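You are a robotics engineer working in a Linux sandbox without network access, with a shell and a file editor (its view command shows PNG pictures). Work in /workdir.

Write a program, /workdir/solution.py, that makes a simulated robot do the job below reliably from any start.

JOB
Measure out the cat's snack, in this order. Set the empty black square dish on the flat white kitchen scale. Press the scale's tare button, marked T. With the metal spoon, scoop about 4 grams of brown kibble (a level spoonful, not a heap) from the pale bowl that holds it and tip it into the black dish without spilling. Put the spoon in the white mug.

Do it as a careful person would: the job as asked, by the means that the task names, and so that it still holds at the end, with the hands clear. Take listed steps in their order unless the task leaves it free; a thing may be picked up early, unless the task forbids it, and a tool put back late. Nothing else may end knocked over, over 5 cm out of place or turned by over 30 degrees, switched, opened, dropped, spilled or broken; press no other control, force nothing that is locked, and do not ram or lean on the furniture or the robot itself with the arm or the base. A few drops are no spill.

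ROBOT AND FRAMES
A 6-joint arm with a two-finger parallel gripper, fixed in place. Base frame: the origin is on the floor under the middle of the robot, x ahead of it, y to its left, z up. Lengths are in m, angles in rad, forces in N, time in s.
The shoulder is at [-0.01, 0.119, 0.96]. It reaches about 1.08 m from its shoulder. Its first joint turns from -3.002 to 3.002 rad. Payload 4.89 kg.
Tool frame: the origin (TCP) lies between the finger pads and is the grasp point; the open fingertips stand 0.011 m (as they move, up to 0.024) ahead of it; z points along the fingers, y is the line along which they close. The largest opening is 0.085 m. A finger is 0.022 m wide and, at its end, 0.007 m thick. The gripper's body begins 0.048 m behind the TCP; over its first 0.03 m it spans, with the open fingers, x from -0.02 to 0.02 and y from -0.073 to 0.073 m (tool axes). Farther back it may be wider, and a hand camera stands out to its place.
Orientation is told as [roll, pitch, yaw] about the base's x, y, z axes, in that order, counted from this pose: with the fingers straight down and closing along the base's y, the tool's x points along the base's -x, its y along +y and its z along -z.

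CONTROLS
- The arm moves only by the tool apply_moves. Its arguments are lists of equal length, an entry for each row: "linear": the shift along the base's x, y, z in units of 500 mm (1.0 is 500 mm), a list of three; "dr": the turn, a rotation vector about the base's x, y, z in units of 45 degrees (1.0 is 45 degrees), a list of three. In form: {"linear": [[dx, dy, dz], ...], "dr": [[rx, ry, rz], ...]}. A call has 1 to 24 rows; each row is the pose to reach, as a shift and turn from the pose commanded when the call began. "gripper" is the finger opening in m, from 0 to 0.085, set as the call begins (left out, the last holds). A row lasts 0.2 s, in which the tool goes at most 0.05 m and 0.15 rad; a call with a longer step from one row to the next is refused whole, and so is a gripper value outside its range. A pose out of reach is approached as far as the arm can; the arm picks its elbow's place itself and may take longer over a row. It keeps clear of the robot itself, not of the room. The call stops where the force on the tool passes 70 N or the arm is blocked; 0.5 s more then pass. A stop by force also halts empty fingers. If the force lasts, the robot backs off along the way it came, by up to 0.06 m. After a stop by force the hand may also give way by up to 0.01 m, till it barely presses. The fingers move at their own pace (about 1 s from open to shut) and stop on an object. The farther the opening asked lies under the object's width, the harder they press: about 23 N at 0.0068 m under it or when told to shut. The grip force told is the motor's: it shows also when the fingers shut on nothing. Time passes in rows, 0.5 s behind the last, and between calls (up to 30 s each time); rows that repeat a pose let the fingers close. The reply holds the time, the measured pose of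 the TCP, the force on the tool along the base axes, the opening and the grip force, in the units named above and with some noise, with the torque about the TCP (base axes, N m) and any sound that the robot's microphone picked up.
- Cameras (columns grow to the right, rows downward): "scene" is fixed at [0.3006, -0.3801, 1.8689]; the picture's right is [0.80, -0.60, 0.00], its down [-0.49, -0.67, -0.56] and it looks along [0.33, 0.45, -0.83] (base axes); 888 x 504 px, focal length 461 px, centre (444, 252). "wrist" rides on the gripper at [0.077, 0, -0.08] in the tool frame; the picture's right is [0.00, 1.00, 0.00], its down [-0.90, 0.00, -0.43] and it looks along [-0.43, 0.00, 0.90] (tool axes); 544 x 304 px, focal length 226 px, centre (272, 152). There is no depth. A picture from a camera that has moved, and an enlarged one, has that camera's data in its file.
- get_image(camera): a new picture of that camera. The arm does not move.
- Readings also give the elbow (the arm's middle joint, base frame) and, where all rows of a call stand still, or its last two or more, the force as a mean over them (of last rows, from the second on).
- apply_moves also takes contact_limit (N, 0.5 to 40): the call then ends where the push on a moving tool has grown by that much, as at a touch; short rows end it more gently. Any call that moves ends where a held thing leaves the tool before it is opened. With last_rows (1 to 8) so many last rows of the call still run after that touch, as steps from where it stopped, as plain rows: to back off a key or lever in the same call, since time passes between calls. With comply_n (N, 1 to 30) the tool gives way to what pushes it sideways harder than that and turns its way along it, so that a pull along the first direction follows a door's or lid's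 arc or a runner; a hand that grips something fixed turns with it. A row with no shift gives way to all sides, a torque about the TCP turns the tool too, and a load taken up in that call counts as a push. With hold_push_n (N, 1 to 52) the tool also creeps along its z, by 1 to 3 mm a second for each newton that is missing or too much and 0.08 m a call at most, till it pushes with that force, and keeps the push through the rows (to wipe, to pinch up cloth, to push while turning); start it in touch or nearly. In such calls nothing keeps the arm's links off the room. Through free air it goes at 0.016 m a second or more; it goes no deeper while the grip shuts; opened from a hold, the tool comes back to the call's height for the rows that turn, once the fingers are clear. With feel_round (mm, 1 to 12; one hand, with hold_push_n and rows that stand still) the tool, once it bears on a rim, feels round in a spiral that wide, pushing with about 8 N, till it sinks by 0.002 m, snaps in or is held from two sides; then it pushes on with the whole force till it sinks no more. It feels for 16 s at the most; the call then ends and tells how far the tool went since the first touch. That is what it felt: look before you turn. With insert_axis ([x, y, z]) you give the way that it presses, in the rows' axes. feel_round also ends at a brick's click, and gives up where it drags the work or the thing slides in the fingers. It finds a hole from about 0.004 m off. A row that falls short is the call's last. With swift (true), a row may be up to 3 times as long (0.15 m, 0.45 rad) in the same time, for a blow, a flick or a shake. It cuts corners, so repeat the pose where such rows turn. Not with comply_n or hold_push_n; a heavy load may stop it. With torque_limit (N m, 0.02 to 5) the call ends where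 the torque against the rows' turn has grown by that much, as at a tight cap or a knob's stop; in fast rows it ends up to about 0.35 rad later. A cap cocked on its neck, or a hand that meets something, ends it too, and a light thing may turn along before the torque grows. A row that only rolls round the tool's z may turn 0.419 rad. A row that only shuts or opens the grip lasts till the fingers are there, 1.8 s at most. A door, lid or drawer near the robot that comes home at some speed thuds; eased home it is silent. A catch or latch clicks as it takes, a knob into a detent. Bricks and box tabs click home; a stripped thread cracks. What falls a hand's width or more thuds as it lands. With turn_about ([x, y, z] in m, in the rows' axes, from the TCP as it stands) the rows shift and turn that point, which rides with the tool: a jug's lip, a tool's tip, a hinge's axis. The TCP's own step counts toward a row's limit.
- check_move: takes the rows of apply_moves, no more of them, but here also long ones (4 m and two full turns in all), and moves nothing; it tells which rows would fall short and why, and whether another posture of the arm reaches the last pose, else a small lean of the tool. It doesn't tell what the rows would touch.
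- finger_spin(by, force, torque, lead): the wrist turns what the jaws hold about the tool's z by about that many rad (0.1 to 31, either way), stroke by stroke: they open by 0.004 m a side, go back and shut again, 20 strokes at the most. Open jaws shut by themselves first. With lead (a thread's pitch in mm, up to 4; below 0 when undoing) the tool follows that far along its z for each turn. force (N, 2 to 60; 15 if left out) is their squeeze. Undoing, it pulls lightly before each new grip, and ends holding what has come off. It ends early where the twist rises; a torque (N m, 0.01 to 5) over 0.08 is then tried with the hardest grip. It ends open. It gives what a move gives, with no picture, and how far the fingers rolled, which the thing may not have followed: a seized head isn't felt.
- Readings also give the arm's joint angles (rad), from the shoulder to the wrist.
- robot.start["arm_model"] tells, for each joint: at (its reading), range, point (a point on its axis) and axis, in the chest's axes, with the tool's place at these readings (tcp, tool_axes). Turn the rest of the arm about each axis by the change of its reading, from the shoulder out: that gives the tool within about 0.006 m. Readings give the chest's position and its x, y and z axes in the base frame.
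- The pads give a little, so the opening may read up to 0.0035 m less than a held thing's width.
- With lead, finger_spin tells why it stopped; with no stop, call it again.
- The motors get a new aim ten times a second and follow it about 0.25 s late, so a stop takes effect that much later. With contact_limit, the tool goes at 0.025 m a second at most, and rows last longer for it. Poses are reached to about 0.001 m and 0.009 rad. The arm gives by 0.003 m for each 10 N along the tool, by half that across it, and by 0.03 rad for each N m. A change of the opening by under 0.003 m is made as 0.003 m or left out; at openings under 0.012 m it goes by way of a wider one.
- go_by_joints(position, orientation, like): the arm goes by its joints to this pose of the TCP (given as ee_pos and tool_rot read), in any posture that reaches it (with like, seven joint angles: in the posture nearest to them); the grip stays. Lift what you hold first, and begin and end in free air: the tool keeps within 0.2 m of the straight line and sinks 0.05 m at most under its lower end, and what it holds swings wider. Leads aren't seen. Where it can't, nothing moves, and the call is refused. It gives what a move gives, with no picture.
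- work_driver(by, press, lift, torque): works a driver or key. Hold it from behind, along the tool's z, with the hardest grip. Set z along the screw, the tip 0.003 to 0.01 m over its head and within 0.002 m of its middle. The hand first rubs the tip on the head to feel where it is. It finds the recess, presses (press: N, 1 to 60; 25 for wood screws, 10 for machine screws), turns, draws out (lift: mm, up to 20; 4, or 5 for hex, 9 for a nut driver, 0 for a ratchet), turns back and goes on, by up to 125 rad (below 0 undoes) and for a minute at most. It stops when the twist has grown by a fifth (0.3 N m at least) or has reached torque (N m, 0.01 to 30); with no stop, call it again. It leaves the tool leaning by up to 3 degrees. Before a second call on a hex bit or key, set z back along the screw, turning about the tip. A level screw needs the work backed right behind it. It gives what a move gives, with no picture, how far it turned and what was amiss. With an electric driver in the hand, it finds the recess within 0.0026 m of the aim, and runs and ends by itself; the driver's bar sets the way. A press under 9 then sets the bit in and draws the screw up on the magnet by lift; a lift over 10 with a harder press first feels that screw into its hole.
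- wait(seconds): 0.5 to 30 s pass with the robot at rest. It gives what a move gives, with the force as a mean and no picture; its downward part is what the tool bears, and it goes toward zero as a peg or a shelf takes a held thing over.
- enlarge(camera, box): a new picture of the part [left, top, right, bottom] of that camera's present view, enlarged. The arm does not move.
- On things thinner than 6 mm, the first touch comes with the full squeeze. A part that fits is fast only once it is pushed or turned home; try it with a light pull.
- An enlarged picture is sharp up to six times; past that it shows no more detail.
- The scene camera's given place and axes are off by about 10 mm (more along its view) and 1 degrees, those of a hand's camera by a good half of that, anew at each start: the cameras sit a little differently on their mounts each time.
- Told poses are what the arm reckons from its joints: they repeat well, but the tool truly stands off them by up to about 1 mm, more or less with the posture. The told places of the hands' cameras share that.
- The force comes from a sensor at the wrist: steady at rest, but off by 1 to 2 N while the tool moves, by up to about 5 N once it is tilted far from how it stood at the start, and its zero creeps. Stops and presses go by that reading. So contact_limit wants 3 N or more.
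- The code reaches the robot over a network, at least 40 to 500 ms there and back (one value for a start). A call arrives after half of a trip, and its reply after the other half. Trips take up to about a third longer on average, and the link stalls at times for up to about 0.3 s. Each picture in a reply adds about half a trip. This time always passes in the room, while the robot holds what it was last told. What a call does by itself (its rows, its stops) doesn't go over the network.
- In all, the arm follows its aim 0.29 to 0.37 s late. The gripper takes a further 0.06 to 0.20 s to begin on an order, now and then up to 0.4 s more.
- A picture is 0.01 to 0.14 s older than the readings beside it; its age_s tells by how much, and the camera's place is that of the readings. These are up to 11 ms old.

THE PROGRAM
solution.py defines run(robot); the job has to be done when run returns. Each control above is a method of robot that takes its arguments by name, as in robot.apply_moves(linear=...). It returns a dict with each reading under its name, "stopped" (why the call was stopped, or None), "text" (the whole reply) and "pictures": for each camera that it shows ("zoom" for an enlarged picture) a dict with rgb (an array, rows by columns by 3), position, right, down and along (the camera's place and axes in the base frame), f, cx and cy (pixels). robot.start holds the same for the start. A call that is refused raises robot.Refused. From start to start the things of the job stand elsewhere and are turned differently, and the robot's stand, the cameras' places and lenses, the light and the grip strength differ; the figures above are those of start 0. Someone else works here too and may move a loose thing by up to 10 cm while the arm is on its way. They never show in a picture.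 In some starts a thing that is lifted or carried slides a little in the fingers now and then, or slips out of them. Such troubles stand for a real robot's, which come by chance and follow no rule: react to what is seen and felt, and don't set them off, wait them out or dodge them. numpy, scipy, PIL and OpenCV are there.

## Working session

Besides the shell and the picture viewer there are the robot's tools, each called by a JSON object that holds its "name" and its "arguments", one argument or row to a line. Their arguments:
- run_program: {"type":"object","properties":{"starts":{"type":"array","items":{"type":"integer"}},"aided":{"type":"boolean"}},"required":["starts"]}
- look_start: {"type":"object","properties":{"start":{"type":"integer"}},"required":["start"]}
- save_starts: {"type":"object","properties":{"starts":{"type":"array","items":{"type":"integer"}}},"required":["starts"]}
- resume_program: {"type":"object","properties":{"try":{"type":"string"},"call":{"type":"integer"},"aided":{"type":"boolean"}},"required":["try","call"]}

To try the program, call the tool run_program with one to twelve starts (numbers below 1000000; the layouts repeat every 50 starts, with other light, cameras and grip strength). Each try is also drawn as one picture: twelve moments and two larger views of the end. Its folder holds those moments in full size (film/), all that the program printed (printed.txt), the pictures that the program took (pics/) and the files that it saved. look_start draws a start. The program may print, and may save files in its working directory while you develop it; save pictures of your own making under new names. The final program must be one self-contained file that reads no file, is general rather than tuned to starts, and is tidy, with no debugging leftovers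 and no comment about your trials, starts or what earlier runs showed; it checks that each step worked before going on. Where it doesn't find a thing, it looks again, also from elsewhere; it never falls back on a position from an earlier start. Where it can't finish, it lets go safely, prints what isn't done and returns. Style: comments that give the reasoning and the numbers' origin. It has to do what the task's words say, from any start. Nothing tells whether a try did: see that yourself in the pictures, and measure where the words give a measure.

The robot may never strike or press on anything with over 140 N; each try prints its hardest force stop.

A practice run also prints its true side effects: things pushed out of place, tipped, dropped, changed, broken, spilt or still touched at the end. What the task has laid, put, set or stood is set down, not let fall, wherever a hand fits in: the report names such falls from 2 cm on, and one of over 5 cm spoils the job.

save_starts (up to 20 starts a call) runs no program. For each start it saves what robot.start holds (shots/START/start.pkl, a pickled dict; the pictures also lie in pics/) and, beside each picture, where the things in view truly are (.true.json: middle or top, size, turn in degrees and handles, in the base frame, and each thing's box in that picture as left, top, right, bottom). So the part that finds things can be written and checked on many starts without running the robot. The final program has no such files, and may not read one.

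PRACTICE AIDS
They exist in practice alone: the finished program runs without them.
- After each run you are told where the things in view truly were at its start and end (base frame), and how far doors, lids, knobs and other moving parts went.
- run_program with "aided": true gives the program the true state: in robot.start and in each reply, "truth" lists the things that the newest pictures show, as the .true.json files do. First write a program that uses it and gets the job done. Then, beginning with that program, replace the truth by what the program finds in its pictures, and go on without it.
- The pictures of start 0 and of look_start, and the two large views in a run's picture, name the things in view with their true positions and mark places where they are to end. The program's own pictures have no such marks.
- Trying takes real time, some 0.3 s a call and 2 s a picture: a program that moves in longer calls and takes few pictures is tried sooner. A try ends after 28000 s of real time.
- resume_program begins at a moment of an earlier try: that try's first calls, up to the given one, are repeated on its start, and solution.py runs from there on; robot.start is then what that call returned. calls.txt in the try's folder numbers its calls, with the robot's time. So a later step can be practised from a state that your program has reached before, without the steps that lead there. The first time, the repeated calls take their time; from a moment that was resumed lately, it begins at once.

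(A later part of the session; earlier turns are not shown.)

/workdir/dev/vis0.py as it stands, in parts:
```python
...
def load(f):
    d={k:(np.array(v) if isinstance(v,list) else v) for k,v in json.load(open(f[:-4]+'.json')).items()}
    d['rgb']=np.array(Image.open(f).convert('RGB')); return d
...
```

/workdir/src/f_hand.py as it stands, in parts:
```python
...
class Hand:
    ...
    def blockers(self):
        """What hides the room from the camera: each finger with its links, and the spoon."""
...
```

{"name": "run_program", "arguments": {
  "starts": [3,5,6,7,8,9,10,13,17,18],
  "aided": true
}}

```text
start 3: the program ran to its end; ended at 53 s after 39 calls; force stops 0; side effects: none; picture: runs/014_start3/film.png
truly, at the start (base frame, m): feeder dish middle [0.564, -0.173, 0.932], turned -32.0 degrees; kitchen scale pan top [0.618, -0.36, 0.928], turned -90.0 degrees; kitchen scale tare button middle [0.514, -0.415, 0.929], slid to -0.0 (shut 0.0, open 0.002); dessert spoon middle [0.567, 0.205, 0.914], turned 126.0 degrees; cat bowl middle [0.526, 0.029, 0.932], turned -101.0 degrees; mug middle [0.766, 0.224, 0.96], turned -120.0 degrees; frother lid middle [0.735, -0.2, 1.098], turned -110.0 degrees; frothing jug middle [0.743, -0.178, 1.022], turned -110.0 degrees; milk frother start button middle [0.677, -0.179, 0.941], slid to -0.0 (shut 0.0, open 0.002); kitchen scale middle [0.6, -0.36, 0.919], turned -90.0 degrees; match box middle [0.82, -0.34, 1.184], turned -10.0 degrees; milk frother middle [0.735, -0.2, 0.939], turned -110.0 degrees; microwave door middle [0.748, -0.459, 1.046], turned to 0.0 degrees (shut 0.0, open 100.0); kettle lid middle [0.818, 0.068, 1.125], turned to -0.0 degrees (shut 0.0, open 82.0)
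truly, at the end (base frame, m): feeder dish middle [0.564, -0.173, 0.932], turned -32.0 degrees; dessert spoon middle [0.567, 0.205, 0.914], turned 126.0 degrees; cat bowl middle [0.526, 0.029, 0.932], turned -101.0 degrees; mug middle [0.766, 0.224, 0.96], turned -120.0 degrees; small tray middle [0.785, 0.26, 0.916], turned -85.0 degrees; kitchen roll middle [0.975, 0.335, 1.025], turned -90.0 degrees; kettle switch middle [0.868, 0.166, 0.948], turned to 0.0 degrees (shut 0.0, open 14.0); kettle middle [0.802, 0.091, 1.024], turned 125.0 degrees; dish brush middle [0.81, 0.56, 0.928], turned -20.0 degrees; kettle base middle [0.82, 0.065, 0.921], turned 125.0 degrees; short glass middle [0.68, 0.68, 0.946], turned -90.0 degrees; sponge middle [0.87, 0.72, 0.924]
truly, parts that move: kitchen scale tare button slides from 0 (shut) to 2 (open) mm: -0 at the start, -0 to -0 on the way, -0 at the end; milk frother start button slides from 0 (shut) to 2 (open) mm: -0 at the start, -0 to -0 on the way, -0 at the end; microwave door turns from 0 (shut) to 100 (open) degrees: 0 at the start, 0 to 0 on the way, 0 at the end; kettle lid turns from 0 (shut) to 82 (open) degrees: -0 at the start, -0 to -0 on the way, -0 at the end; kettle switch turns from 0 (shut) to 14 (open) degrees: 0 at the start, 0 to 0 on the way, 0 at the end; washing machine soap drawer slides from 0 (shut) to 200 (open) mm: 0 at the start, 0 to 0 on the way, 0 at the end; washing machine program dial turns from 0 (shut) to 315 (open) degrees: 0 at the start, 0 to 0 on the way, 0 at the end; microwave turntable turns from 0 (shut) to 90 (open) degrees: 0 at the start, 0 to 0 on the way, 0 at the end
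Found(at=array([ 0.51821551, -0.36221561,  0.918     ]), heading=np.float64(0.034634158564256515), score=np.float64(0.7976190476190477))
6 [-0.002  -0.003   0.0078  0.0006  0.0015  0.0124] Found(at=array([ 0.51428151, -0.3593018 ,  0.92851365]), heading=np.float64(0.01580109923048174), score=np.float64(0.6071428571428571)) 0.00030375656296415584 [0.514, -0.415, 0.929]

start 5: the program ran to its end; ended at 55 s after 39 calls; force stops 0; side effects: none; picture: runs/014_start5/film.png
truly, at the start (base frame, m): feeder dish middle [0.583, -0.023, 0.932], turned 99.0 degrees; kitchen scale pan top [0.618, -0.26, 0.928], turned -90.0 degrees; kitchen scale tare button middle [0.514, -0.315, 0.929], slid to -0.0 (shut 0.0, open 0.002); dessert spoon middle [0.51, 0.403, 0.914], turned -179.0 degrees; cat bowl middle [0.556, 0.148, 0.932], turned 130.0 degrees; mug middle [0.766, 0.324, 0.96], turned -120.0 degrees
truly, at the end (base frame, m): kitchen scale pan top [0.618, -0.26, 0.928], turned -90.0 degrees; kitchen scale tare button middle [0.514, -0.315, 0.929], slid to -0.0 (shut 0.0, open 0.002); dessert spoon middle [0.51, 0.403, 0.914], turned -179.0 degrees; cat bowl middle [0.556, 0.148, 0.932], turned 130.0 degrees; mug middle [0.766, 0.324, 0.96], turned -120.0 degrees; small tray middle [0.785, 0.36, 0.916], turned -85.0 degrees; kitchen roll middle [0.975, 0.435, 1.025], turned -90.0 degrees; kettle switch middle [0.868, 0.266, 0.948], turned to 0.0 degrees (shut 0.0, open 14.0); kettle lid middle [0.818, 0.168, 1.125], turned to -0.0 degrees (shut 0.0, open 82.0); kettle middle [0.802, 0.191, 1.024], turned 125.0 degrees; dish brush middle [0.81, 0.66, 0.928], turned -20.0 degrees; kettle base middle [0.82, 0.165, 0.921], turned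 125.0 degrees; sponge middle [0.87, 0.82, 0.924]
truly, parts that move: kitchen scale tare button slides from 0 (shut) to 2 (open) mm: -0 at the start, -0 to -0 on the way, -0 at the end; kettle lid turns from 0 (shut) to 82 (open) degrees: -0 at the start, -0 to -0 on the way, -0 at the end; kettle switch turns from 0 (shut) to 14 (open) degrees: 0 at the start, 0 to 0 on the way, 0 at the end; milk frother start button slides from 0 (shut) to 2 (open) mm: -0 at the start, -0 to -0 on the way, -0 at the end; microwave door turns from 0 (shut) to 100 (open) degrees: 0 at the start, 0 to 0 on the way, 0 at the end; microwave power dial turns from 0 (shut) to 180 (open) degrees: 180 at the start, 180 to 180 on the way, 180 at the end; microwave timer dial turns from 0 (shut) to 300 (open) degrees: 0 at the start, 0 to 0 on the way, 0 at the end; microwave turntable turns from 0 (shut) to 90 (open) degrees: 0 at the start, 0 to 0 on the way, 0 at the end
Found(at=array([ 0.50983544, -0.25310191,  0.918     ]), heading=np.float64(-0.0017719052537343055), score=np.float64(0.8928571428571429))
6 [-0.0096  0.0048  0.0045 -0.0011  0.0073  0.0041] Found(at=array([ 0.51352762, -0.26046754,  0.9294134 ]), heading=np.float64(0.003988389698655082), score=np.float64(0.75)) 0.00017558995933706929 [0.514, -0.315, 0.929]

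start 6: the program ran to its end; ended at 53 s after 39 calls; force stops 0; side effects: none; picture: runs/014_start6/film.png
truly, at the start (base frame, m): feeder dish middle [0.586, -0.148, 0.932], turned 92.0 degrees; kitchen scale pan top [0.668, -0.31, 0.928], turned -90.0 degrees; kitchen scale tare button middle [0.564, -0.365, 0.929], slid to -0.0 (shut 0.0, open 0.002); dessert spoon middle [0.687, 0.199, 0.914], turned 2.0 degrees; cat bowl middle [0.578, 0.032, 0.932], turned -1.0 degrees; mug middle [0.816, 0.274, 0.96], turned -120.0 degrees
truly, at the end (base frame, m): feeder dish middle [0.586, -0.148, 0.932], turned 92.0 degrees; kitchen scale pan top [0.668, -0.31, 0.928], turned -90.0 degrees; kitchen scale tare button middle [0.564, -0.365, 0.929], slid to -0.0 (shut 0.0, open 0.002); dessert spoon middle [0.687, 0.199, 0.914], turned 2.0 degrees; cat bowl middle [0.578, 0.032, 0.932], turned -1.0 degrees; mug middle [0.816, 0.274, 0.96], turned -120.0 degrees; small tray middle [0.835, 0.31, 0.916], turned -85.0 degrees; kitchen roll middle [1.025, 0.385, 1.025], turned -90.0 degrees; kettle switch middle [0.918, 0.216, 0.948], turned to 0.0 degrees (shut 0.0, open 14.0); kettle lid middle [0.868, 0.118, 1.125], turned to -0.0 degrees (shut 0.0, open 82.0); kettle middle [0.852, 0.141, 1.024], turned 125.0 degrees; dish brush middle [0.86, 0.61, 0.928], turned -20.0 degrees; kettle base middle [0.87, 0.115, 0.921], turned 125.0 degrees
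truly, parts that move: kitchen scale tare button slides from 0 (shut) to 2 (open) mm: -0 at the start, -0 to -0 on the way, -0 at the end; kettle lid turns from 0 (shut) to 82 (open) degrees: -0 at the start, -0 to -0 on the way, -0 at the end; milk frother start button slides from 0 (shut) to 2 (open) mm: -0 at the start, -0 to -0 on the way, -0 at the end; washing machine soap drawer slides from 0 (shut) to 200 (open) mm: 0 at the start, 0 to 0 on the way, 0 at the end; microwave door turns from 0 (shut) to 100 (open) degrees: 0 at the start, 0 to 0 on the way, 0 at the end; microwave power dial turns from 0 (shut) to 180 (open) degrees: 180 at the start, 180 to 180 on the way, 180 at the end; microwave timer dial turns from 0 (shut) to 300 (open) degrees: 0 at the start, 0 to 0 on the way, 0 at the end; microwave turntable turns from 0 (shut) to 90 (open) degrees: 0 at the start, 0 to 0 on the way, 0 at the end
Found(at=array([ 0.5617611 , -0.31530894,  0.918     ]), heading=np.float64(-0.005335728317034957), score=np.float64(0.8928571428571429))
6 [ 0.0042  0.0039 -0.0006 -0.0031  0.0035 -0.0083] Found(at=array([ 0.56359597, -0.30997684,  0.92771464]), heading=np.float64(0.0036289557449567904), score=np.float64(0.7619047619047619)) 0.00019591642281310741 [0.564, -0.365, 0.929]

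start 7: the program ran to its end; ended at 51 s after 39 calls; force stops 0; side effects: none; picture: runs/014_start7/film.png
truly, at the start (base frame, m): feeder dish middle [0.592, -0.136, 0.932], turned 134.0 degrees; kitchen scale pan top [0.668, -0.31, 0.928], turned -90.0 degrees; kitchen scale tare button middle [0.564, -0.365, 0.929], slid to -0.0 (shut 0.0, open 0.002); dessert spoon middle [0.671, 0.391, 0.914], turned -37.0 degrees; cat bowl middle [0.608, 0.035, 0.932], turned -72.0 degrees; mug middle [0.816, 0.274, 0.96], turned -120.0 degrees
truly, at the end (base frame, m): feeder dish middle [0.592, -0.136, 0.932], turned 134.0 degrees; dessert spoon middle [0.671, 0.391, 0.914], turned -37.0 degrees; cat bowl middle [0.608, 0.035, 0.932], turned -72.0 degrees; mug middle [0.816, 0.274, 0.96], turned -120.0 degrees; small tray middle [0.835, 0.31, 0.916], turned -85.0 degrees; kitchen roll middle [1.025, 0.385, 1.025], turned -90.0 degrees; kettle switch middle [0.918, 0.216, 0.948], turned to 0.0 degrees (shut 0.0, open 14.0); kettle middle [0.852, 0.141, 1.024], turned 125.0 degrees; dish brush middle [0.86, 0.61, 0.928], turned -20.0 degrees; kettle base middle [0.87, 0.115, 0.921], turned 125.0 degrees; sponge middle [0.92, 0.77, 0.924]
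truly, parts that move: kitchen scale tare button slides from 0 (shut) to 2 (open) mm: -0 at the start, -0 to -0 on the way, -0 at the end; kettle lid turns from 0 (shut) to 82 (open) degrees: -0 at the start, -0 to -0 on the way, -0 at the end; milk frother start button slides from 0 (shut) to 2 (open) mm: -0 at the start, -0 to -0 on the way, -0 at the end; washing machine soap drawer slides from 0 (shut) to 200 (open) mm: 0 at the start, 0 to 0 on the way, 0 at the end; microwave door turns from 0 (shut) to 100 (open) degrees: 0 at the start, 0 to 0 on the way, 0 at the end; microwave power dial turns from 0 (shut) to 180 (open) degrees: 180 at the start, 180 to 180 on the way, 180 at the end; microwave turntable turns from 0 (shut) to 90 (open) degrees: 0 at the start, 0 to 0 on the way, 0 at the end; microwave timer dial turns from 0 (shut) to 300 (open) degrees: 0 at the start, 0 to 0 on the way, 0 at the end
Found(at=array([ 0.57162855, -0.30834678,  0.918     ]), heading=np.float64(-0.006916459907879887), score=np.float64(0.9047619047619048))
6 [-0.0052 -0.0015  0.0008  0.0134  0.0119 -0.0079] Found(at=array([ 0.5637363 , -0.31039743,  0.92856421]), heading=np.float64(0.0072581546146741555), score=np.float64(0.7619047619047619)) 0.00020968549073906856 [0.564, -0.365, 0.929]

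start 8: the program crashed; ended at 45 s after 37 calls; force stops 0; side effects: none; picture: runs/014_start8/film.png
truly, at the start (base frame, m): feeder dish middle [0.667, -0.086, 0.932], turned -134.0 degrees; kitchen scale pan top [0.718, -0.26, 0.928], turned -90.0 degrees; kitchen scale tare button middle [0.614, -0.315, 0.929], slid to -0.0 (shut 0.0, open 0.002); dessert spoon middle [0.669, 0.375, 0.914], turned -20.0 degrees; cat bowl middle [0.645, 0.107, 0.932], turned 40.0 degrees; mug middle [0.866, 0.324, 0.96], turned -120.0 degrees
truly, at the end (base frame, m): feeder dish middle [0.667, -0.086, 0.932], turned -134.0 degrees; kitchen scale pan top [0.718, -0.26, 0.928], turned -90.0 degrees; kitchen scale tare button middle [0.614, -0.315, 0.929], slid to -0.0 (shut 0.0, open 0.002); dessert spoon middle [0.669, 0.375, 0.914], turned -20.0 degrees; cat bowl middle [0.645, 0.107, 0.932], turned 40.0 degrees; mug middle [0.866, 0.324, 0.96], turned -120.0 degrees; small tray middle [0.885, 0.36, 0.916], turned -85.0 degrees; kitchen roll middle [1.075, 0.435, 1.025], turned -90.0 degrees; kettle switch middle [0.968, 0.266, 0.948], turned to 0.0 degrees (shut 0.0, open 14.0); kettle lid middle [0.918, 0.168, 1.125], turned to -0.0 degrees (shut 0.0, open 82.0); kettle middle [0.902, 0.191, 1.024], turned 125.0 degrees; dish brush middle [0.91, 0.66, 0.928], turned -20.0 degrees; kettle base middle [0.92, 0.165, 0.921], turned 125.0 degrees
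truly, parts that move: kitchen scale tare button slides from 0 (shut) to 2 (open) mm: -0 at the start, -0 to -0 on the way, -0 at the end; kettle lid turns from 0 (shut) to 82 (open) degrees: -0 at the start, -0 to -0 on the way, -0 at the end; milk frother start button slides from 0 (shut) to 2 (open) mm: -0 at the start, -0 to -0 on the way, -0 at the end; washing machine program dial turns from 0 (shut) to 315 (open) degrees: 0 at the start, 0 to 0 on the way, 0 at the end; microwave door turns from 0 (shut) to 100 (open) degrees: 0 at the start, 0 to 0 on the way, 0 at the end; microwave power dial turns from 0 (shut) to 180 (open) degrees: 180 at the start, 180 to 180 on the way, 180 at the end; microwave turntable turns from 0 (shut) to 90 (open) degrees: 0 at the start, 0 to 0 on the way, 0 at the end; microwave timer dial turns from 0 (shut) to 300 (open) degrees: 0 at the start, 0 to 0 on the way, 0 at the end
Found(at=array([ 0.61443337, -0.25953079,  0.918     ]), heading=np.float64(0.00750776479143246), score=np.float64(0.8809523809523809))
6 [ 0.001   0.0022 -0.0047 -0.0073 -0.0037  0.0103] Found(at=array([ 0.6138409 , -0.25992458,  0.92846715]), heading=np.float64(0.0034886602026987503), score=np.float64(0.9047619047619048)) 0.00015797853921258303 [0.614, -0.315, 0.929]
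Traceback (most recent call last):
  File "solution.py", line 459, in run
    hand.aim_camera(c,(150,120),0.22,np.pi,15*DEG); keep('mug',hand.look())
    ~~~~~~~~~~~~~~~^^^^^^^^^^^^^^^^^^^^^^^^^^^^^^^
  File "solution.py", line 434, in aim_camera
    self.travel(target - tool_axes(heading, dip) @ offset, heading, dip, **options)
    ~~~~~~~~~~~^^^^^^^^^^^^^^^^^^^^^^^^^^^^^^^^^^^^^^^^^^^^^^^^^^^^^^^^^^^^^^^^^^^^
  File "solution.py", line 389, in travel
    raise Trouble("the arm was stopped on its way")
<run_path>.Trouble: the arm was stopped on its way

start 9: the program ran to its end; ended at 49 s after 39 calls; force stops 0; side effects: none; picture: runs/014_start9/film.png
truly, at the start (base frame, m): feeder dish middle [0.558, -0.14, 0.932], turned -92.0 degrees; kitchen scale pan top [0.618, -0.31, 0.928], turned -90.0 degrees; kitchen scale tare button middle [0.514, -0.365, 0.929], slid to -0.0 (shut 0.0, open 0.002); dessert spoon middle [0.51, 0.424, 0.914], turned -179.0 degrees; cat bowl middle [0.532, 0.057, 0.932], turned 96.0 degrees; mug middle [0.766, 0.274, 0.96], turned -120.0 degrees
truly, at the end (base frame, m): feeder dish middle [0.558, -0.14, 0.932], turned -92.0 degrees; kitchen scale pan top [0.618, -0.31, 0.928], turned -90.0 degrees; dessert spoon middle [0.51, 0.424, 0.914], turned -179.0 degrees; cat bowl middle [0.532, 0.057, 0.932], turned 96.0 degrees; mug middle [0.766, 0.274, 0.96], turned -120.0 degrees; small tray middle [0.785, 0.31, 0.916], turned -85.0 degrees; kitchen roll middle [0.975, 0.385, 1.025], turned -90.0 degrees; kettle switch middle [0.868, 0.216, 0.948], turned to 0.0 degrees (shut 0.0, open 14.0); kettle lid middle [0.818, 0.118, 1.125], turned to -0.0 degrees (shut 0.0, open 82.0); kettle middle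 [0.802, 0.141, 1.024], turned 125.0 degrees; dish brush middle [0.81, 0.61, 0.928], turned -20.0 degrees; kettle base middle [0.82, 0.115, 0.921], turned 125.0 degrees
truly, parts that move: kitchen scale tare button slides from 0 (shut) to 2 (open) mm: -0 at the start, -0 to -0 on the way, -0 at the end; kettle lid turns from 0 (shut) to 82 (open) degrees: -0 at the start, -0 to -0 on the way, -0 at the end; kettle switch turns from 0 (shut) to 14 (open) degrees: 0 at the start, 0 to 0 on the way, 0 at the end; milk frother start button slides from 0 (shut) to 2 (open) mm: -0 at the start, -0 to -0 on the way, -0 at the end; microwave door turns from 0 (shut) to 100 (open) degrees: 0 at the start, 0 to 0 on the way, 0 at the end; microwave power dial turns from 0 (shut) to 180 (open) degrees: 180 at the start, 180 to 180 on the way, 180 at the end; microwave timer dial turns from 0 (shut) to 300 (open) degrees: 0 at the start, 0 to 0 on the way, 0 at the end; microwave turntable turns from 0 (shut) to 90 (open) degrees: 0 at the start, 0 to 0 on the way, 0 at the end
Found(at=array([ 0.51209913, -0.31628395,  0.918     ]), heading=np.float64(0.026494138337595965), score=np.float64(0.7738095238095238))
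6 [-0.0009 -0.0024  0.0093 -0.0078  0.009   0.0082] Found(at=array([ 0.51371017, -0.31050456,  0.92873874]), heading=np.float64(0.015518914936844215), score=np.float64(0.6071428571428571)) 0.0002411645537396031 [0.514, -0.365, 0.929]

start 10: the program crashed; ended at 48 s after 37 calls; force stops 0; side effects: none; picture: runs/014_start10/film.png
truly, at the start (base frame, m): feeder dish middle [0.652, -0.087, 0.932], turned -49.0 degrees; kitchen scale pan top [0.718, -0.26, 0.928], turned -90.0 degrees; kitchen scale tare button middle [0.614, -0.315, 0.929], slid to -0.0 (shut 0.0, open 0.002); dessert spoon middle [0.663, 0.385, 0.914], turned 74.0 degrees; cat bowl middle [0.637, 0.16, 0.932], turned -11.0 degrees; mug middle [0.866, 0.324, 0.96], turned -120.0 degrees
truly, at the end (base frame, m): kitchen scale pan top [0.718, -0.26, 0.928], turned -90.0 degrees; kitchen scale tare button middle [0.614, -0.315, 0.929], slid to -0.0 (shut 0.0, open 0.002); dessert spoon middle [0.663, 0.385, 0.914], turned 74.0 degrees; cat bowl middle [0.637, 0.16, 0.932], turned -11.0 degrees; mug middle [0.866, 0.324, 0.96], turned -120.0 degrees; small tray middle [0.885, 0.36, 0.916], turned -85.0 degrees; kitchen roll middle [1.075, 0.435, 1.025], turned -90.0 degrees; kettle switch middle [0.968, 0.266, 0.948], turned to 0.0 degrees (shut 0.0, open 14.0); kettle lid middle [0.918, 0.168, 1.125], turned to -0.0 degrees (shut 0.0, open 82.0); kettle middle [0.902, 0.191, 1.024], turned 125.0 degrees; dish brush middle [0.91, 0.66, 0.928], turned -20.0 degrees; kettle base middle [0.92, 0.165, 0.921], turned 125.0 degrees
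truly, parts that move: kitchen scale tare button slides from 0 (shut) to 2 (open) mm: -0 at the start, -0 to -0 on the way, -0 at the end; kettle lid turns from 0 (shut) to 82 (open) degrees: -0 at the start, -0 to -0 on the way, -0 at the end; milk frother start button slides from 0 (shut) to 2 (open) mm: -0 at the start, -0 to -0 on the way, -0 at the end; washing machine program dial turns from 0 (shut) to 315 (open) degrees: 0 at the start, 0 to 0 on the way, 0 at the end; microwave door turns from 0 (shut) to 100 (open) degrees: 0 at the start, 0 to 0 on the way, 0 at the end; microwave power dial turns from 0 (shut) to 180 (open) degrees: 180 at the start, 180 to 180 on the way, 180 at the end; microwave turntable turns from 0 (shut) to 90 (open) degrees: 0 at the start, 0 to 0 on the way, 0 at the end; microwave timer dial turns from 0 (shut) to 300 (open) degrees: 0 at the start, 0 to 0 on the way, 0 at the end
Found(at=array([ 0.62446122, -0.24990793,  0.918     ]), heading=np.float64(-0.0012832043099278677), score=np.float64(0.8333333333333334))
6 [-0.0024 -0.0036 -0.001   0.0033 -0.0122 -0.0098] Found(at=array([ 0.6139621 , -0.25830677,  0.9276783 ]), heading=np.float64(0.0036979477075227206), score=np.float64(0.7738095238095238)) 0.00017035530661257525 [0.614, -0.315, 0.929]
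Traceback (most recent call last):
  File "solution.py", line 459, in run
    hand.aim_camera(c,(150,120),0.22,np.pi,15*DEG); keep('mug',hand.look())
    ~~~~~~~~~~~~~~~^^^^^^^^^^^^^^^^^^^^^^^^^^^^^^^
  File "solution.py", line 434, in aim_camera
    self.travel(target - tool_axes(heading, dip) @ offset, heading, dip, **options)
    ~~~~~~~~~~~^^^^^^^^^^^^^^^^^^^^^^^^^^^^^^^^^^^^^^^^^^^^^^^^^^^^^^^^^^^^^^^^^^^^
  File "solution.py", line 389, in travel
    raise Trouble("the arm was stopped on its way")
<run_path>.Trouble: the arm was stopped on its way

start 13: the program ran to its end; ended at 58 s after 39 calls; force stops 0; side effects: none; picture: runs/014_start13/film.png
truly, at the start (base frame, m): feeder dish middle [0.556, -0.092, 0.932], turned -63.0 degrees; kitchen scale pan top [0.618, -0.31, 0.928], turned -90.0 degrees; kitchen scale tare button middle [0.514, -0.365, 0.929], slid to -0.0 (shut 0.0, open 0.002); dessert spoon middle [0.548, 0.338, 0.914], turned -4.0 degrees; cat bowl middle [0.556, 0.103, 0.932], turned 77.0 degrees; mug middle [0.766, 0.274, 0.96], turned -120.0 degrees; frother lid middle [0.735, -0.15, 1.098], turned -110.0 degrees; frothing jug middle [0.743, -0.128, 1.022], turned -110.0 degrees; milk frother start button middle [0.677, -0.129, 0.941], slid to -0.0 (shut 0.0, open 0.002); kettle lid middle [0.818, 0.118, 1.125], turned to -0.0 degrees (shut 0.0, open 82.0); milk frother middle [0.735, -0.15, 0.939], turned -110.0 degrees; kitchen scale middle [0.6, -0.31, 0.919], turned -90.0 degrees; match box middle [0.82, -0.29, 1.184], turned -10.0 degrees
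truly, at the end (base frame, m): feeder dish middle [0.556, -0.092, 0.932], turned -63.0 degrees; dessert spoon middle [0.548, 0.338, 0.914], turned -4.0 degrees; cat bowl middle [0.556, 0.103, 0.932], turned 77.0 degrees; mug middle [0.766, 0.274, 0.96], turned -120.0 degrees; small tray middle [0.785, 0.31, 0.916], turned -85.0 degrees; kitchen roll middle [0.975, 0.385, 1.025], turned -90.0 degrees; kettle switch middle [0.868, 0.216, 0.948], turned to 0.0 degrees (shut 0.0, open 14.0); kettle middle [0.802, 0.141, 1.024], turned 125.0 degrees; dish brush middle [0.81, 0.61, 0.928], turned -20.0 degrees; kettle base middle [0.82, 0.115, 0.921], turned 125.0 degrees; sponge middle [0.87, 0.77, 0.924]
truly, parts that move: kitchen scale tare button slides from 0 (shut) to 2 (open) mm: -0 at the start, -0 to -0 on the way, -0 at the end; milk frother start button slides from 0 (shut) to 2 (open) mm: -0 at the start, -0 to -0 on the way, -0 at the end; kettle lid turns from 0 (shut) to 82 (open) degrees: -0 at the start, -0 to -0 on the way, -0 at the end; kettle switch turns from 0 (shut) to 14 (open) degrees: 0 at the start, 0 to 0 on the way, 0 at the end; microwave door turns from 0 (shut) to 100 (open) degrees: 0 at the start, 0 to 0 on the way, 0 at the end; microwave power dial turns from 0 (shut) to 180 (open) degrees: 180 at the start, 180 to 180 on the way, 180 at the end; microwave turntable turns from 0 (shut) to 90 (open) degrees: 0 at the start, 0 to 0 on the way, 0 at the end; microwave timer dial turns from 0 (shut) to 300 (open) degrees: 0 at the start, 0 to 0 on the way, 0 at the end
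Found(at=array([ 0.51868404, -0.30440095,  0.918     ]), heading=np.float64(0.00794696638633524), score=np.float64(0.9047619047619048))
6 [-0.0048  0.0033 -0.0076  0.008  -0.002   0.004 ] Found(at=array([ 0.51462268, -0.30964154,  0.92863054]), heading=np.float64(0.0027897894561351427), score=np.float64(0.8928571428571429)) 0.00015269133730818132 [0.514, -0.365, 0.929]

start 17: the program ran to its end; ended at 48 s after 39 calls; force stops 0; side effects: none; picture: runs/014_start17/film.png
truly, at the start (base frame, m): feeder dish middle [0.53, 0.013, 0.932], turned 74.0 degrees; kitchen scale pan top [0.618, -0.31, 0.928], turned -90.0 degrees; kitchen scale tare button middle [0.514, -0.365, 0.929], slid to -0.0 (shut 0.0, open 0.002); dessert spoon middle [0.581, 0.406, 0.914], turned -60.0 degrees; cat bowl middle [0.57, 0.207, 0.932], turned -152.0 degrees; mug middle [0.766, 0.274, 0.96], turned -120.0 degrees
truly, at the end (base frame, m): feeder dish middle [0.53, 0.013, 0.932], turned 74.0 degrees; kitchen scale pan top [0.618, -0.31, 0.928], turned -90.0 degrees; kitchen scale tare button middle [0.514, -0.365, 0.929], slid to -0.0 (shut 0.0, open 0.002); dessert spoon middle [0.581, 0.406, 0.914], turned -60.0 degrees; cat bowl middle [0.57, 0.207, 0.932], turned -152.0 degrees; mug middle [0.766, 0.274, 0.96], turned -120.0 degrees; small tray middle [0.785, 0.31, 0.916], turned -85.0 degrees; kitchen roll middle [0.975, 0.385, 1.025], turned -90.0 degrees; kettle switch middle [0.868, 0.216, 0.948], turned to 0.0 degrees (shut 0.0, open 14.0); kettle lid middle [0.818, 0.118, 1.125], turned to -0.0 degrees (shut 0.0, open 82.0); kettle middle [0.802, 0.141, 1.024], turned 125.0 degrees; dish brush middle [0.81, 0.61, 0.928], turned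 -20.0 degrees; kettle base middle [0.82, 0.115, 0.921], turned 125.0 degrees; short glass middle [0.68, 0.73, 0.946], turned -90.0 degrees; sponge middle [0.87, 0.77, 0.924]
truly, parts that move: kitchen scale tare button slides from 0 (shut) to 2 (open) mm: -0 at the start, -0 to -0 on the way, -0 at the end; kettle lid turns from 0 (shut) to 82 (open) degrees: -0 at the start, -0 to -0 on the way, -0 at the end; kettle switch turns from 0 (shut) to 14 (open) degrees: 0 at the start, 0 to 0 on the way, 0 at the end; milk frother start button slides from 0 (shut) to 2 (open) mm: -0 at the start, -0 to -0 on the way, -0 at the end; washing machine soap drawer slides from 0 (shut) to 200 (open) mm: 0 at the start, 0 to 0 on the way, 0 at the end; microwave door turns from 0 (shut) to 100 (open) degrees: 0 at the start, 0 to 0 on the way, 0 at the end; microwave power dial turns from 0 (shut) to 180 (open) degrees: 180 at the start, 180 to 180 on the way, 180 at the end; washing machine program dial turns from 0 (shut) to 315 (open) degrees: 0 at the start, 0 to 0 on the way, 0 at the end
Found(at=array([ 0.51942743, -0.31108659,  0.918     ]), heading=np.float64(0.01611013151545908), score=np.float64(0.8928571428571429))
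6 [-0.0012  0.0005 -0.0059  0.0053 -0.0002  0.0151] Found(at=array([ 0.51430113, -0.3105107 ,  0.92898558]), heading=np.float64(0.0015243330985715803), score=np.float64(0.8809523809523809)) 0.00025191405807982806 [0.514, -0.365, 0.929]

start 18: the program ran to its end; ended at 45 s after 39 calls; force stops 0; side effects: none; picture: runs/014_start18/film.png
truly, at the start (base frame, m): feeder dish middle [0.577, -0.032, 0.932], turned -22.0 degrees; kitchen scale pan top [0.668, -0.26, 0.928], turned -90.0 degrees; kitchen scale tare button middle [0.564, -0.315, 0.929], slid to -0.0 (shut 0.0, open 0.002); dessert spoon middle [0.63, 0.27, 0.914], turned -90.0 degrees; cat bowl middle [0.576, 0.166, 0.932], turned -7.0 degrees; mug middle [0.816, 0.324, 0.96], turned -120.0 degrees
truly, at the end (base frame, m): feeder dish middle [0.577, -0.032, 0.932], turned -22.0 degrees; kitchen scale pan top [0.668, -0.26, 0.928], turned -90.0 degrees; kitchen scale tare button middle [0.564, -0.315, 0.929], slid to -0.0 (shut 0.0, open 0.002); dessert spoon middle [0.63, 0.27, 0.914], turned -90.0 degrees; cat bowl middle [0.576, 0.166, 0.932], turned -7.0 degrees; mug middle [0.816, 0.324, 0.96], turned -120.0 degrees; small tray middle [0.835, 0.36, 0.916], turned -85.0 degrees; kitchen roll middle [1.025, 0.435, 1.025], turned -90.0 degrees; kettle switch middle [0.918, 0.266, 0.948], turned to 0.0 degrees (shut 0.0, open 14.0); kettle lid middle [0.868, 0.168, 1.125], turned to -0.0 degrees (shut 0.0, open 82.0); kettle middle [0.852, 0.191, 1.024], turned 125.0 degrees; dish brush middle [0.86, 0.66, 0.928], turned -20.0 degrees; kettle base middle [0.87, 0.165, 0.921], turned 125.0 degrees; short glass middle [0.73, 0.78, 0.946], turned -90.0 degrees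; sponge middle [0.92, 0.82, 0.924]
truly, parts that move: kitchen scale tare button slides from 0 (shut) to 2 (open) mm: -0 at the start, -0 to -0 on the way, -0 at the end; kettle lid turns from 0 (shut) to 82 (open) degrees: -0 at the start, -0 to -0 on the way, -0 at the end; milk frother start button slides from 0 (shut) to 2 (open) mm: -0 at the start, -0 to -0 on the way, -0 at the end; washing machine program dial turns from 0 (shut) to 315 (open) degrees: 0 at the start, 0 to 0 on the way, 0 at the end; microwave door turns from 0 (shut) to 100 (open) degrees: 0 at the start, 0 to 0 on the way, 0 at the end; microwave power dial turns from 0 (shut) to 180 (open) degrees: 180 at the start, 180 to 180 on the way, 180 at the end; microwave timer dial turns from 0 (shut) to 300 (open) degrees: 0 at the start, 0 to 0 on the way, 0 at the end; washing machine power button slides from 0 (shut) to 2 (open) mm: -0 at the start, -0 to -0 on the way, -0 at the end
Found(at=array([ 0.56431237, -0.25945245,  0.918     ]), heading=np.float64(0.006770355668389716), score=np.float64(0.9642857142857143))
6 [ 0.0003  0.0015  0.0032 -0.0022 -0.0017  0.0081] Found(at=array([ 0.56406267, -0.25938755,  0.92786313]), heading=np.float64(0.0033448010955259596), score=np.float64(0.7738095238095238)) 0.00018584960722245903 [0.564, -0.315, 0.929]
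```

```bash
cd /workdir && ls runs/014_start8 && tail -5 runs/014_start8/calls.txt | cut -c1-600; tail -3 runs/014_start10/calls.txt | cut -c1-600; ls runs/*/data.pkl
```

```text
calls.txt
film
film.png
pics
printed.txt
solution.py
33 40.8 s wait
34 42.4 s apply_moves
35 42.5 s get_image
36 43.6 s wait
37 45.2 s apply_moves
35 45.1 s get_image
36 46.3 s wait
37 47.8 s apply_moves
runs/013_start1/data.pkl
runs/013_start2/data.pkl
runs/014_start13/data.pkl
runs/014_start17/data.pkl
runs/014_start18/data.pkl
runs/014_start3/data.pkl
runs/014_start5/data.pkl
runs/014_start6/data.pkl
runs/014_start7/data.pkl
runs/014_start9/data.pkl
```

View /workdir/runs/014_start8/film.png

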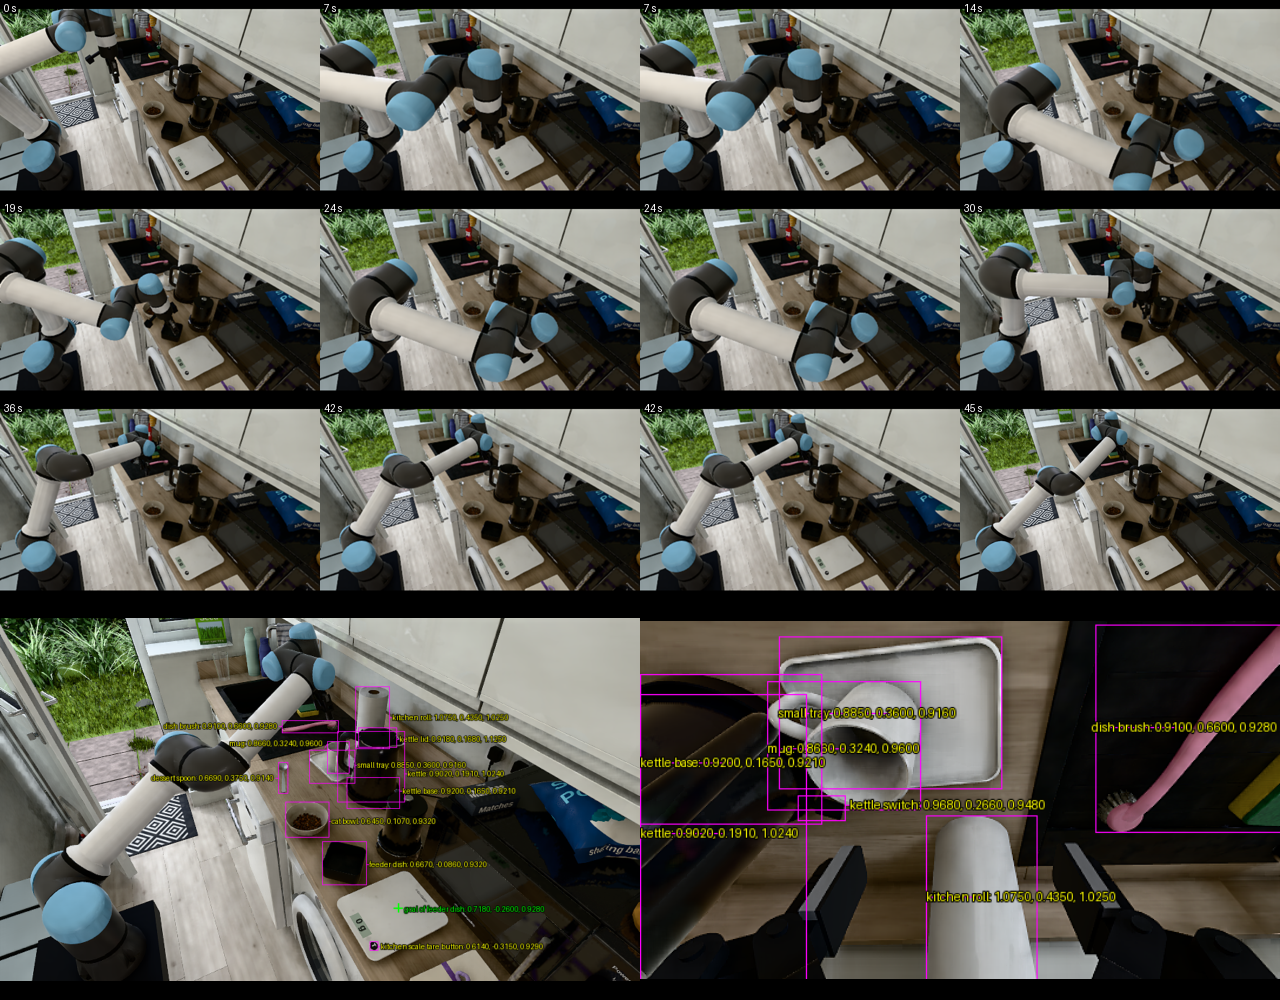

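```bash
cd /workdir && cat dev/mont.py dev/gmont.py; cat > dev/ds.py <<'EOF'
import pickle,glob,numpy as np,cv2,sys,os
G={}
def load_src(parts):
    src=''.join(open('/workdir/src/'+p).read() for p in parts)
    exec(compile(src,'src','exec'),G); return G
def datasets():
    out={}
    for f in sorted(glob.glob('/workdir/runs/01[34]_start*/data.pkl')):
        out[int(f.split('start')[1].split('/')[0])]=pickle.load(open(f,'rb'))
    return dict(sorted(out.items()))
def truth(e,name):
    for t in e['truth']:
        if t['name']==name: return t
def mont(ims,cols,out,scale=1):
    h=max(i.shape[0] for i in ims); w=max(i.shape[1] for i in ims)
    rows=(len(ims)+cols-1)//cols
    M=np.zeros((rows*h,cols*w,3),np.uint8)
    for k,i in enumerate(ims):
        if i.ndim==2: i=np.dstack([i]*3)
        M[k//cols*h:k//cols*h+i.shape[0],k%cols*w:k%cols*w+i.shape[1]]=np.clip(i,0,255)
    if scale!=1: M=cv2.resize(M,None,fx=scale,fy=scale,interpolation=cv2.INTER_AREA if scale<1 else cv2.INTER_CUBIC)
    cv2.imwrite('/workdir/view/'+out+'.png',M[...,::-1])
class FakeHand:
    def __init__(s,e): s.at=e['at']; s.axes=e['axes']; s.opening=e['opening']; s.held_points=None
def view(e,mount):
    return G['View'](e['pic'],mount,G['Hand'].blockers(FakeHand(e)))
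EOF
cat > dev/t2.py <<'EOF'
from ds import *
load_src(['a_head.py','b_view.py','c_scale.py','f_hand.py'])
D=datasets()
ims=[]
for s in (1,2,3,7):
    d=D[s]
    for e in d['log']:
        if e['tag']=='survey':
            v=view(e,d['mount']); im=v.rgb.copy(); 
            c=cv2.findContours(1-v.clear,cv2.RETR_LIST,cv2.CHAIN_APPROX_NONE)[0]
            cv2.drawContours(im,c,-1,(255,0,0),1); ims.append(im)
mont(ims,3,'a')
print(D[1]['log'][-1]['truth'][0])
EOF
cd dev && python t2.py
```

```text
import sys
from PIL import Image
out,cols,scale=sys.argv[1],int(sys.argv[2]),float(sys.argv[3])
ims=[Image.open(f).convert('RGB') for f in sys.argv[4:]]
w=int(max(i.width for i in ims)*scale);h=int(max(i.height for i in ims)*scale)
W=Image.new('RGB',(w*cols,h*((len(ims)+cols-1)//cols)))
for k,i in enumerate(ims): W.paste(i.resize((int(i.width*scale),int(i.height*scale)),Image.LANCZOS),((k%cols)*w,(k//cols)*h))
W.save('/workdir/view/'+out+'.png')
import sys,numpy as np
from PIL import Image,ImageDraw
out,cols,w=sys.argv[1],int(sys.argv[2]),int(sys.argv[3])
fs=sys.argv[4:]; h=w*304//544
W=Image.new('RGB',(w*cols,h*((len(fs)+cols-1)//cols)))
for k,f in enumerate(fs):
    i=Image.open(f).convert('RGB').resize((w,h),Image.LANCZOS); i=Image.fromarray((255*(np.array(i)/255)**0.7).astype('uint8'))
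    ImageDraw.Draw(i).text((3,3),f.split('/')[-3][:3]+'/'+f.split('/')[-1][:-4],fill=(255,0,0)); W.paste(i,((k%cols)*w,(k//cols)*h))
W.save('/workdir/view/'+out+'.png')
{'name': 'feeder dish', 'centre': [0.524, -0.095, 0.932], 'size': [0.1, 0.102, 0.044], 'yaw': 81.0, 'tilt': 0, 'foot_top_z': [0.91, 0.954]}
```

View /workdir/view/a.png

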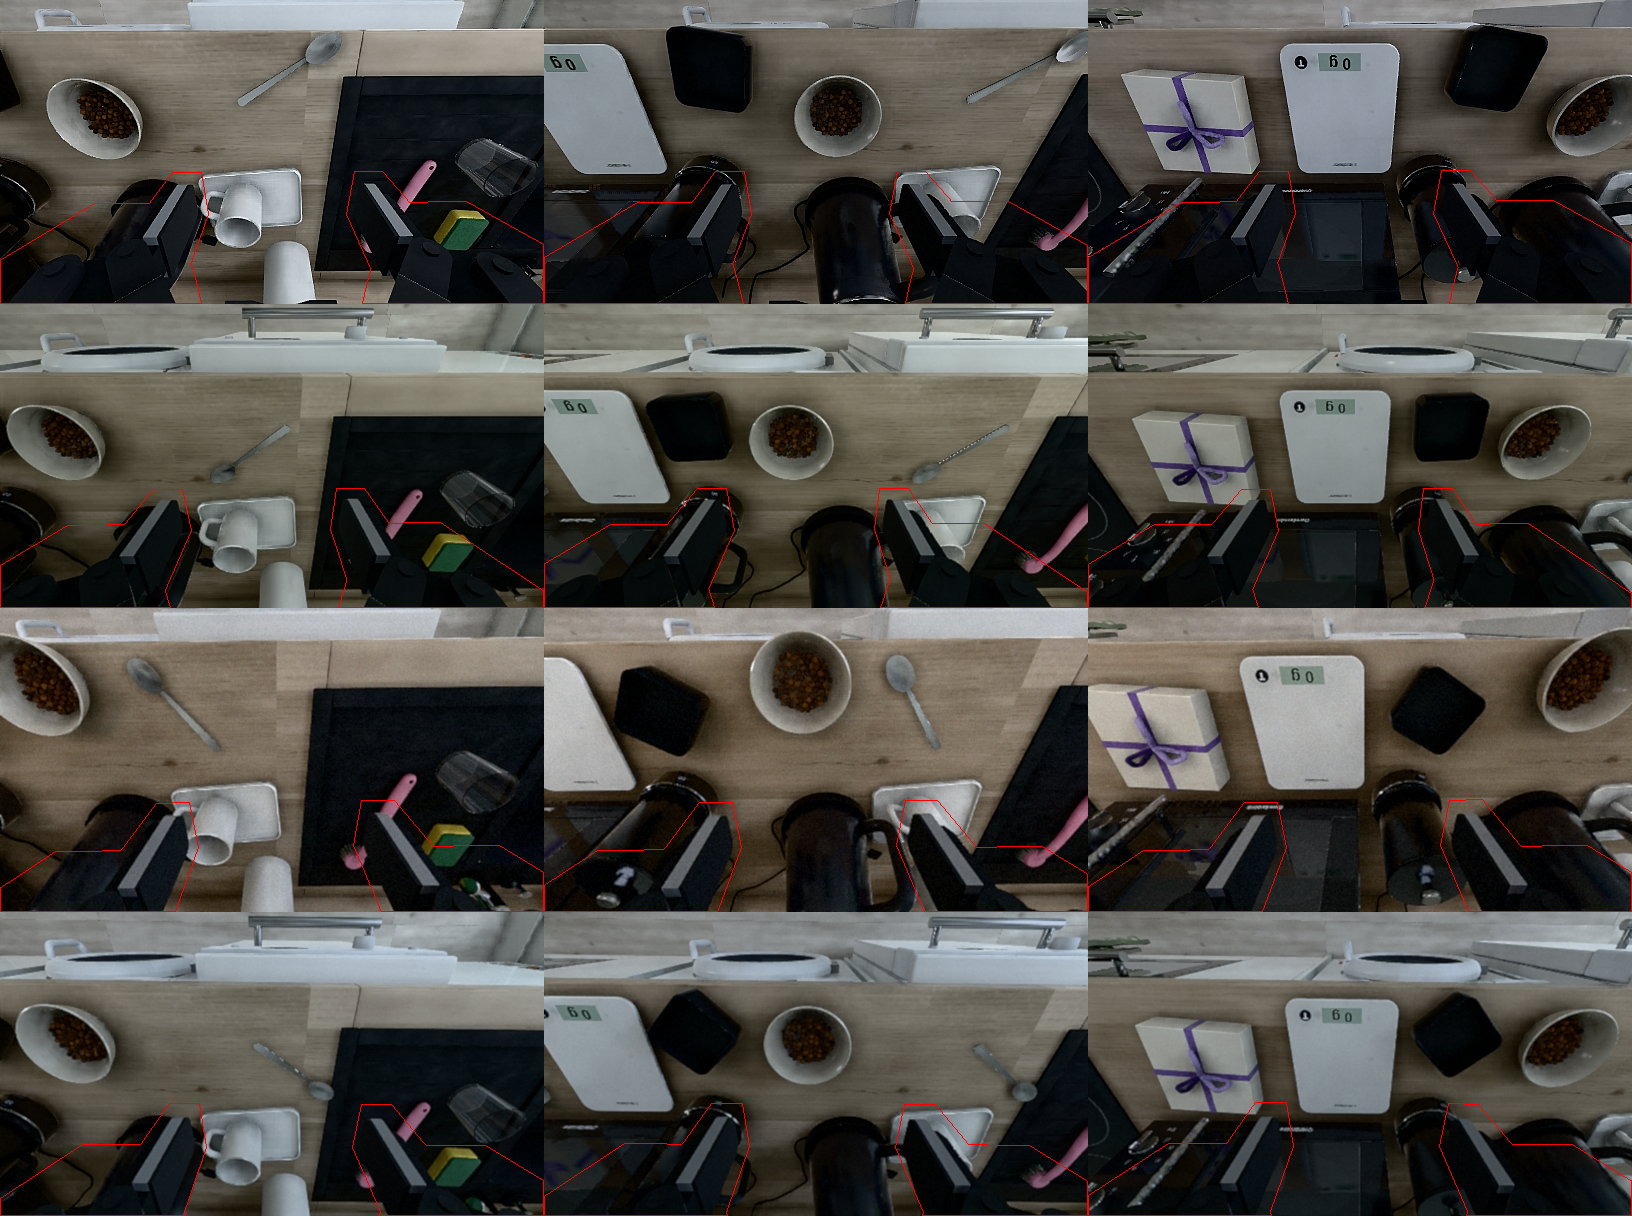

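```bash
cd /workdir/dev && cat > t2.py <<'EOF'
from ds import *
load_src(['a_head.py','b_view.py','c_scale.py','f_hand.py'])
D=datasets()
ims=[]
for s in (5,6,9,17):
    d=D[s]
    for e in d['log']:
        if e['tag']=='mug':
            v=view(e,d['mount']); im=v.rgb.copy(); ims.append(im)
mont(ims,3,'a')
print(truth(D[1]['log'][-1],'mug'))
ims=[]
for s in D:
    d=D[s]
    for e in d['log']:
        if e['tag']=='spoon':
            v=view(e,d['mount']); im=v.rgb.copy()[:200,72:472]; ims.append(im)
mont(ims,4,'b')
EOF
python t2.py
```

```text
{'name': 'mug', 'centre': [0.766, 0.274, 0.96], 'size': [0.117, 0.078, 0.092], 'yaw': -120.0, 'tilt': 0, 'foot_top_z': [0.914, 1.006], 'handles': [[0.74, 0.229, 0.966]]}
```

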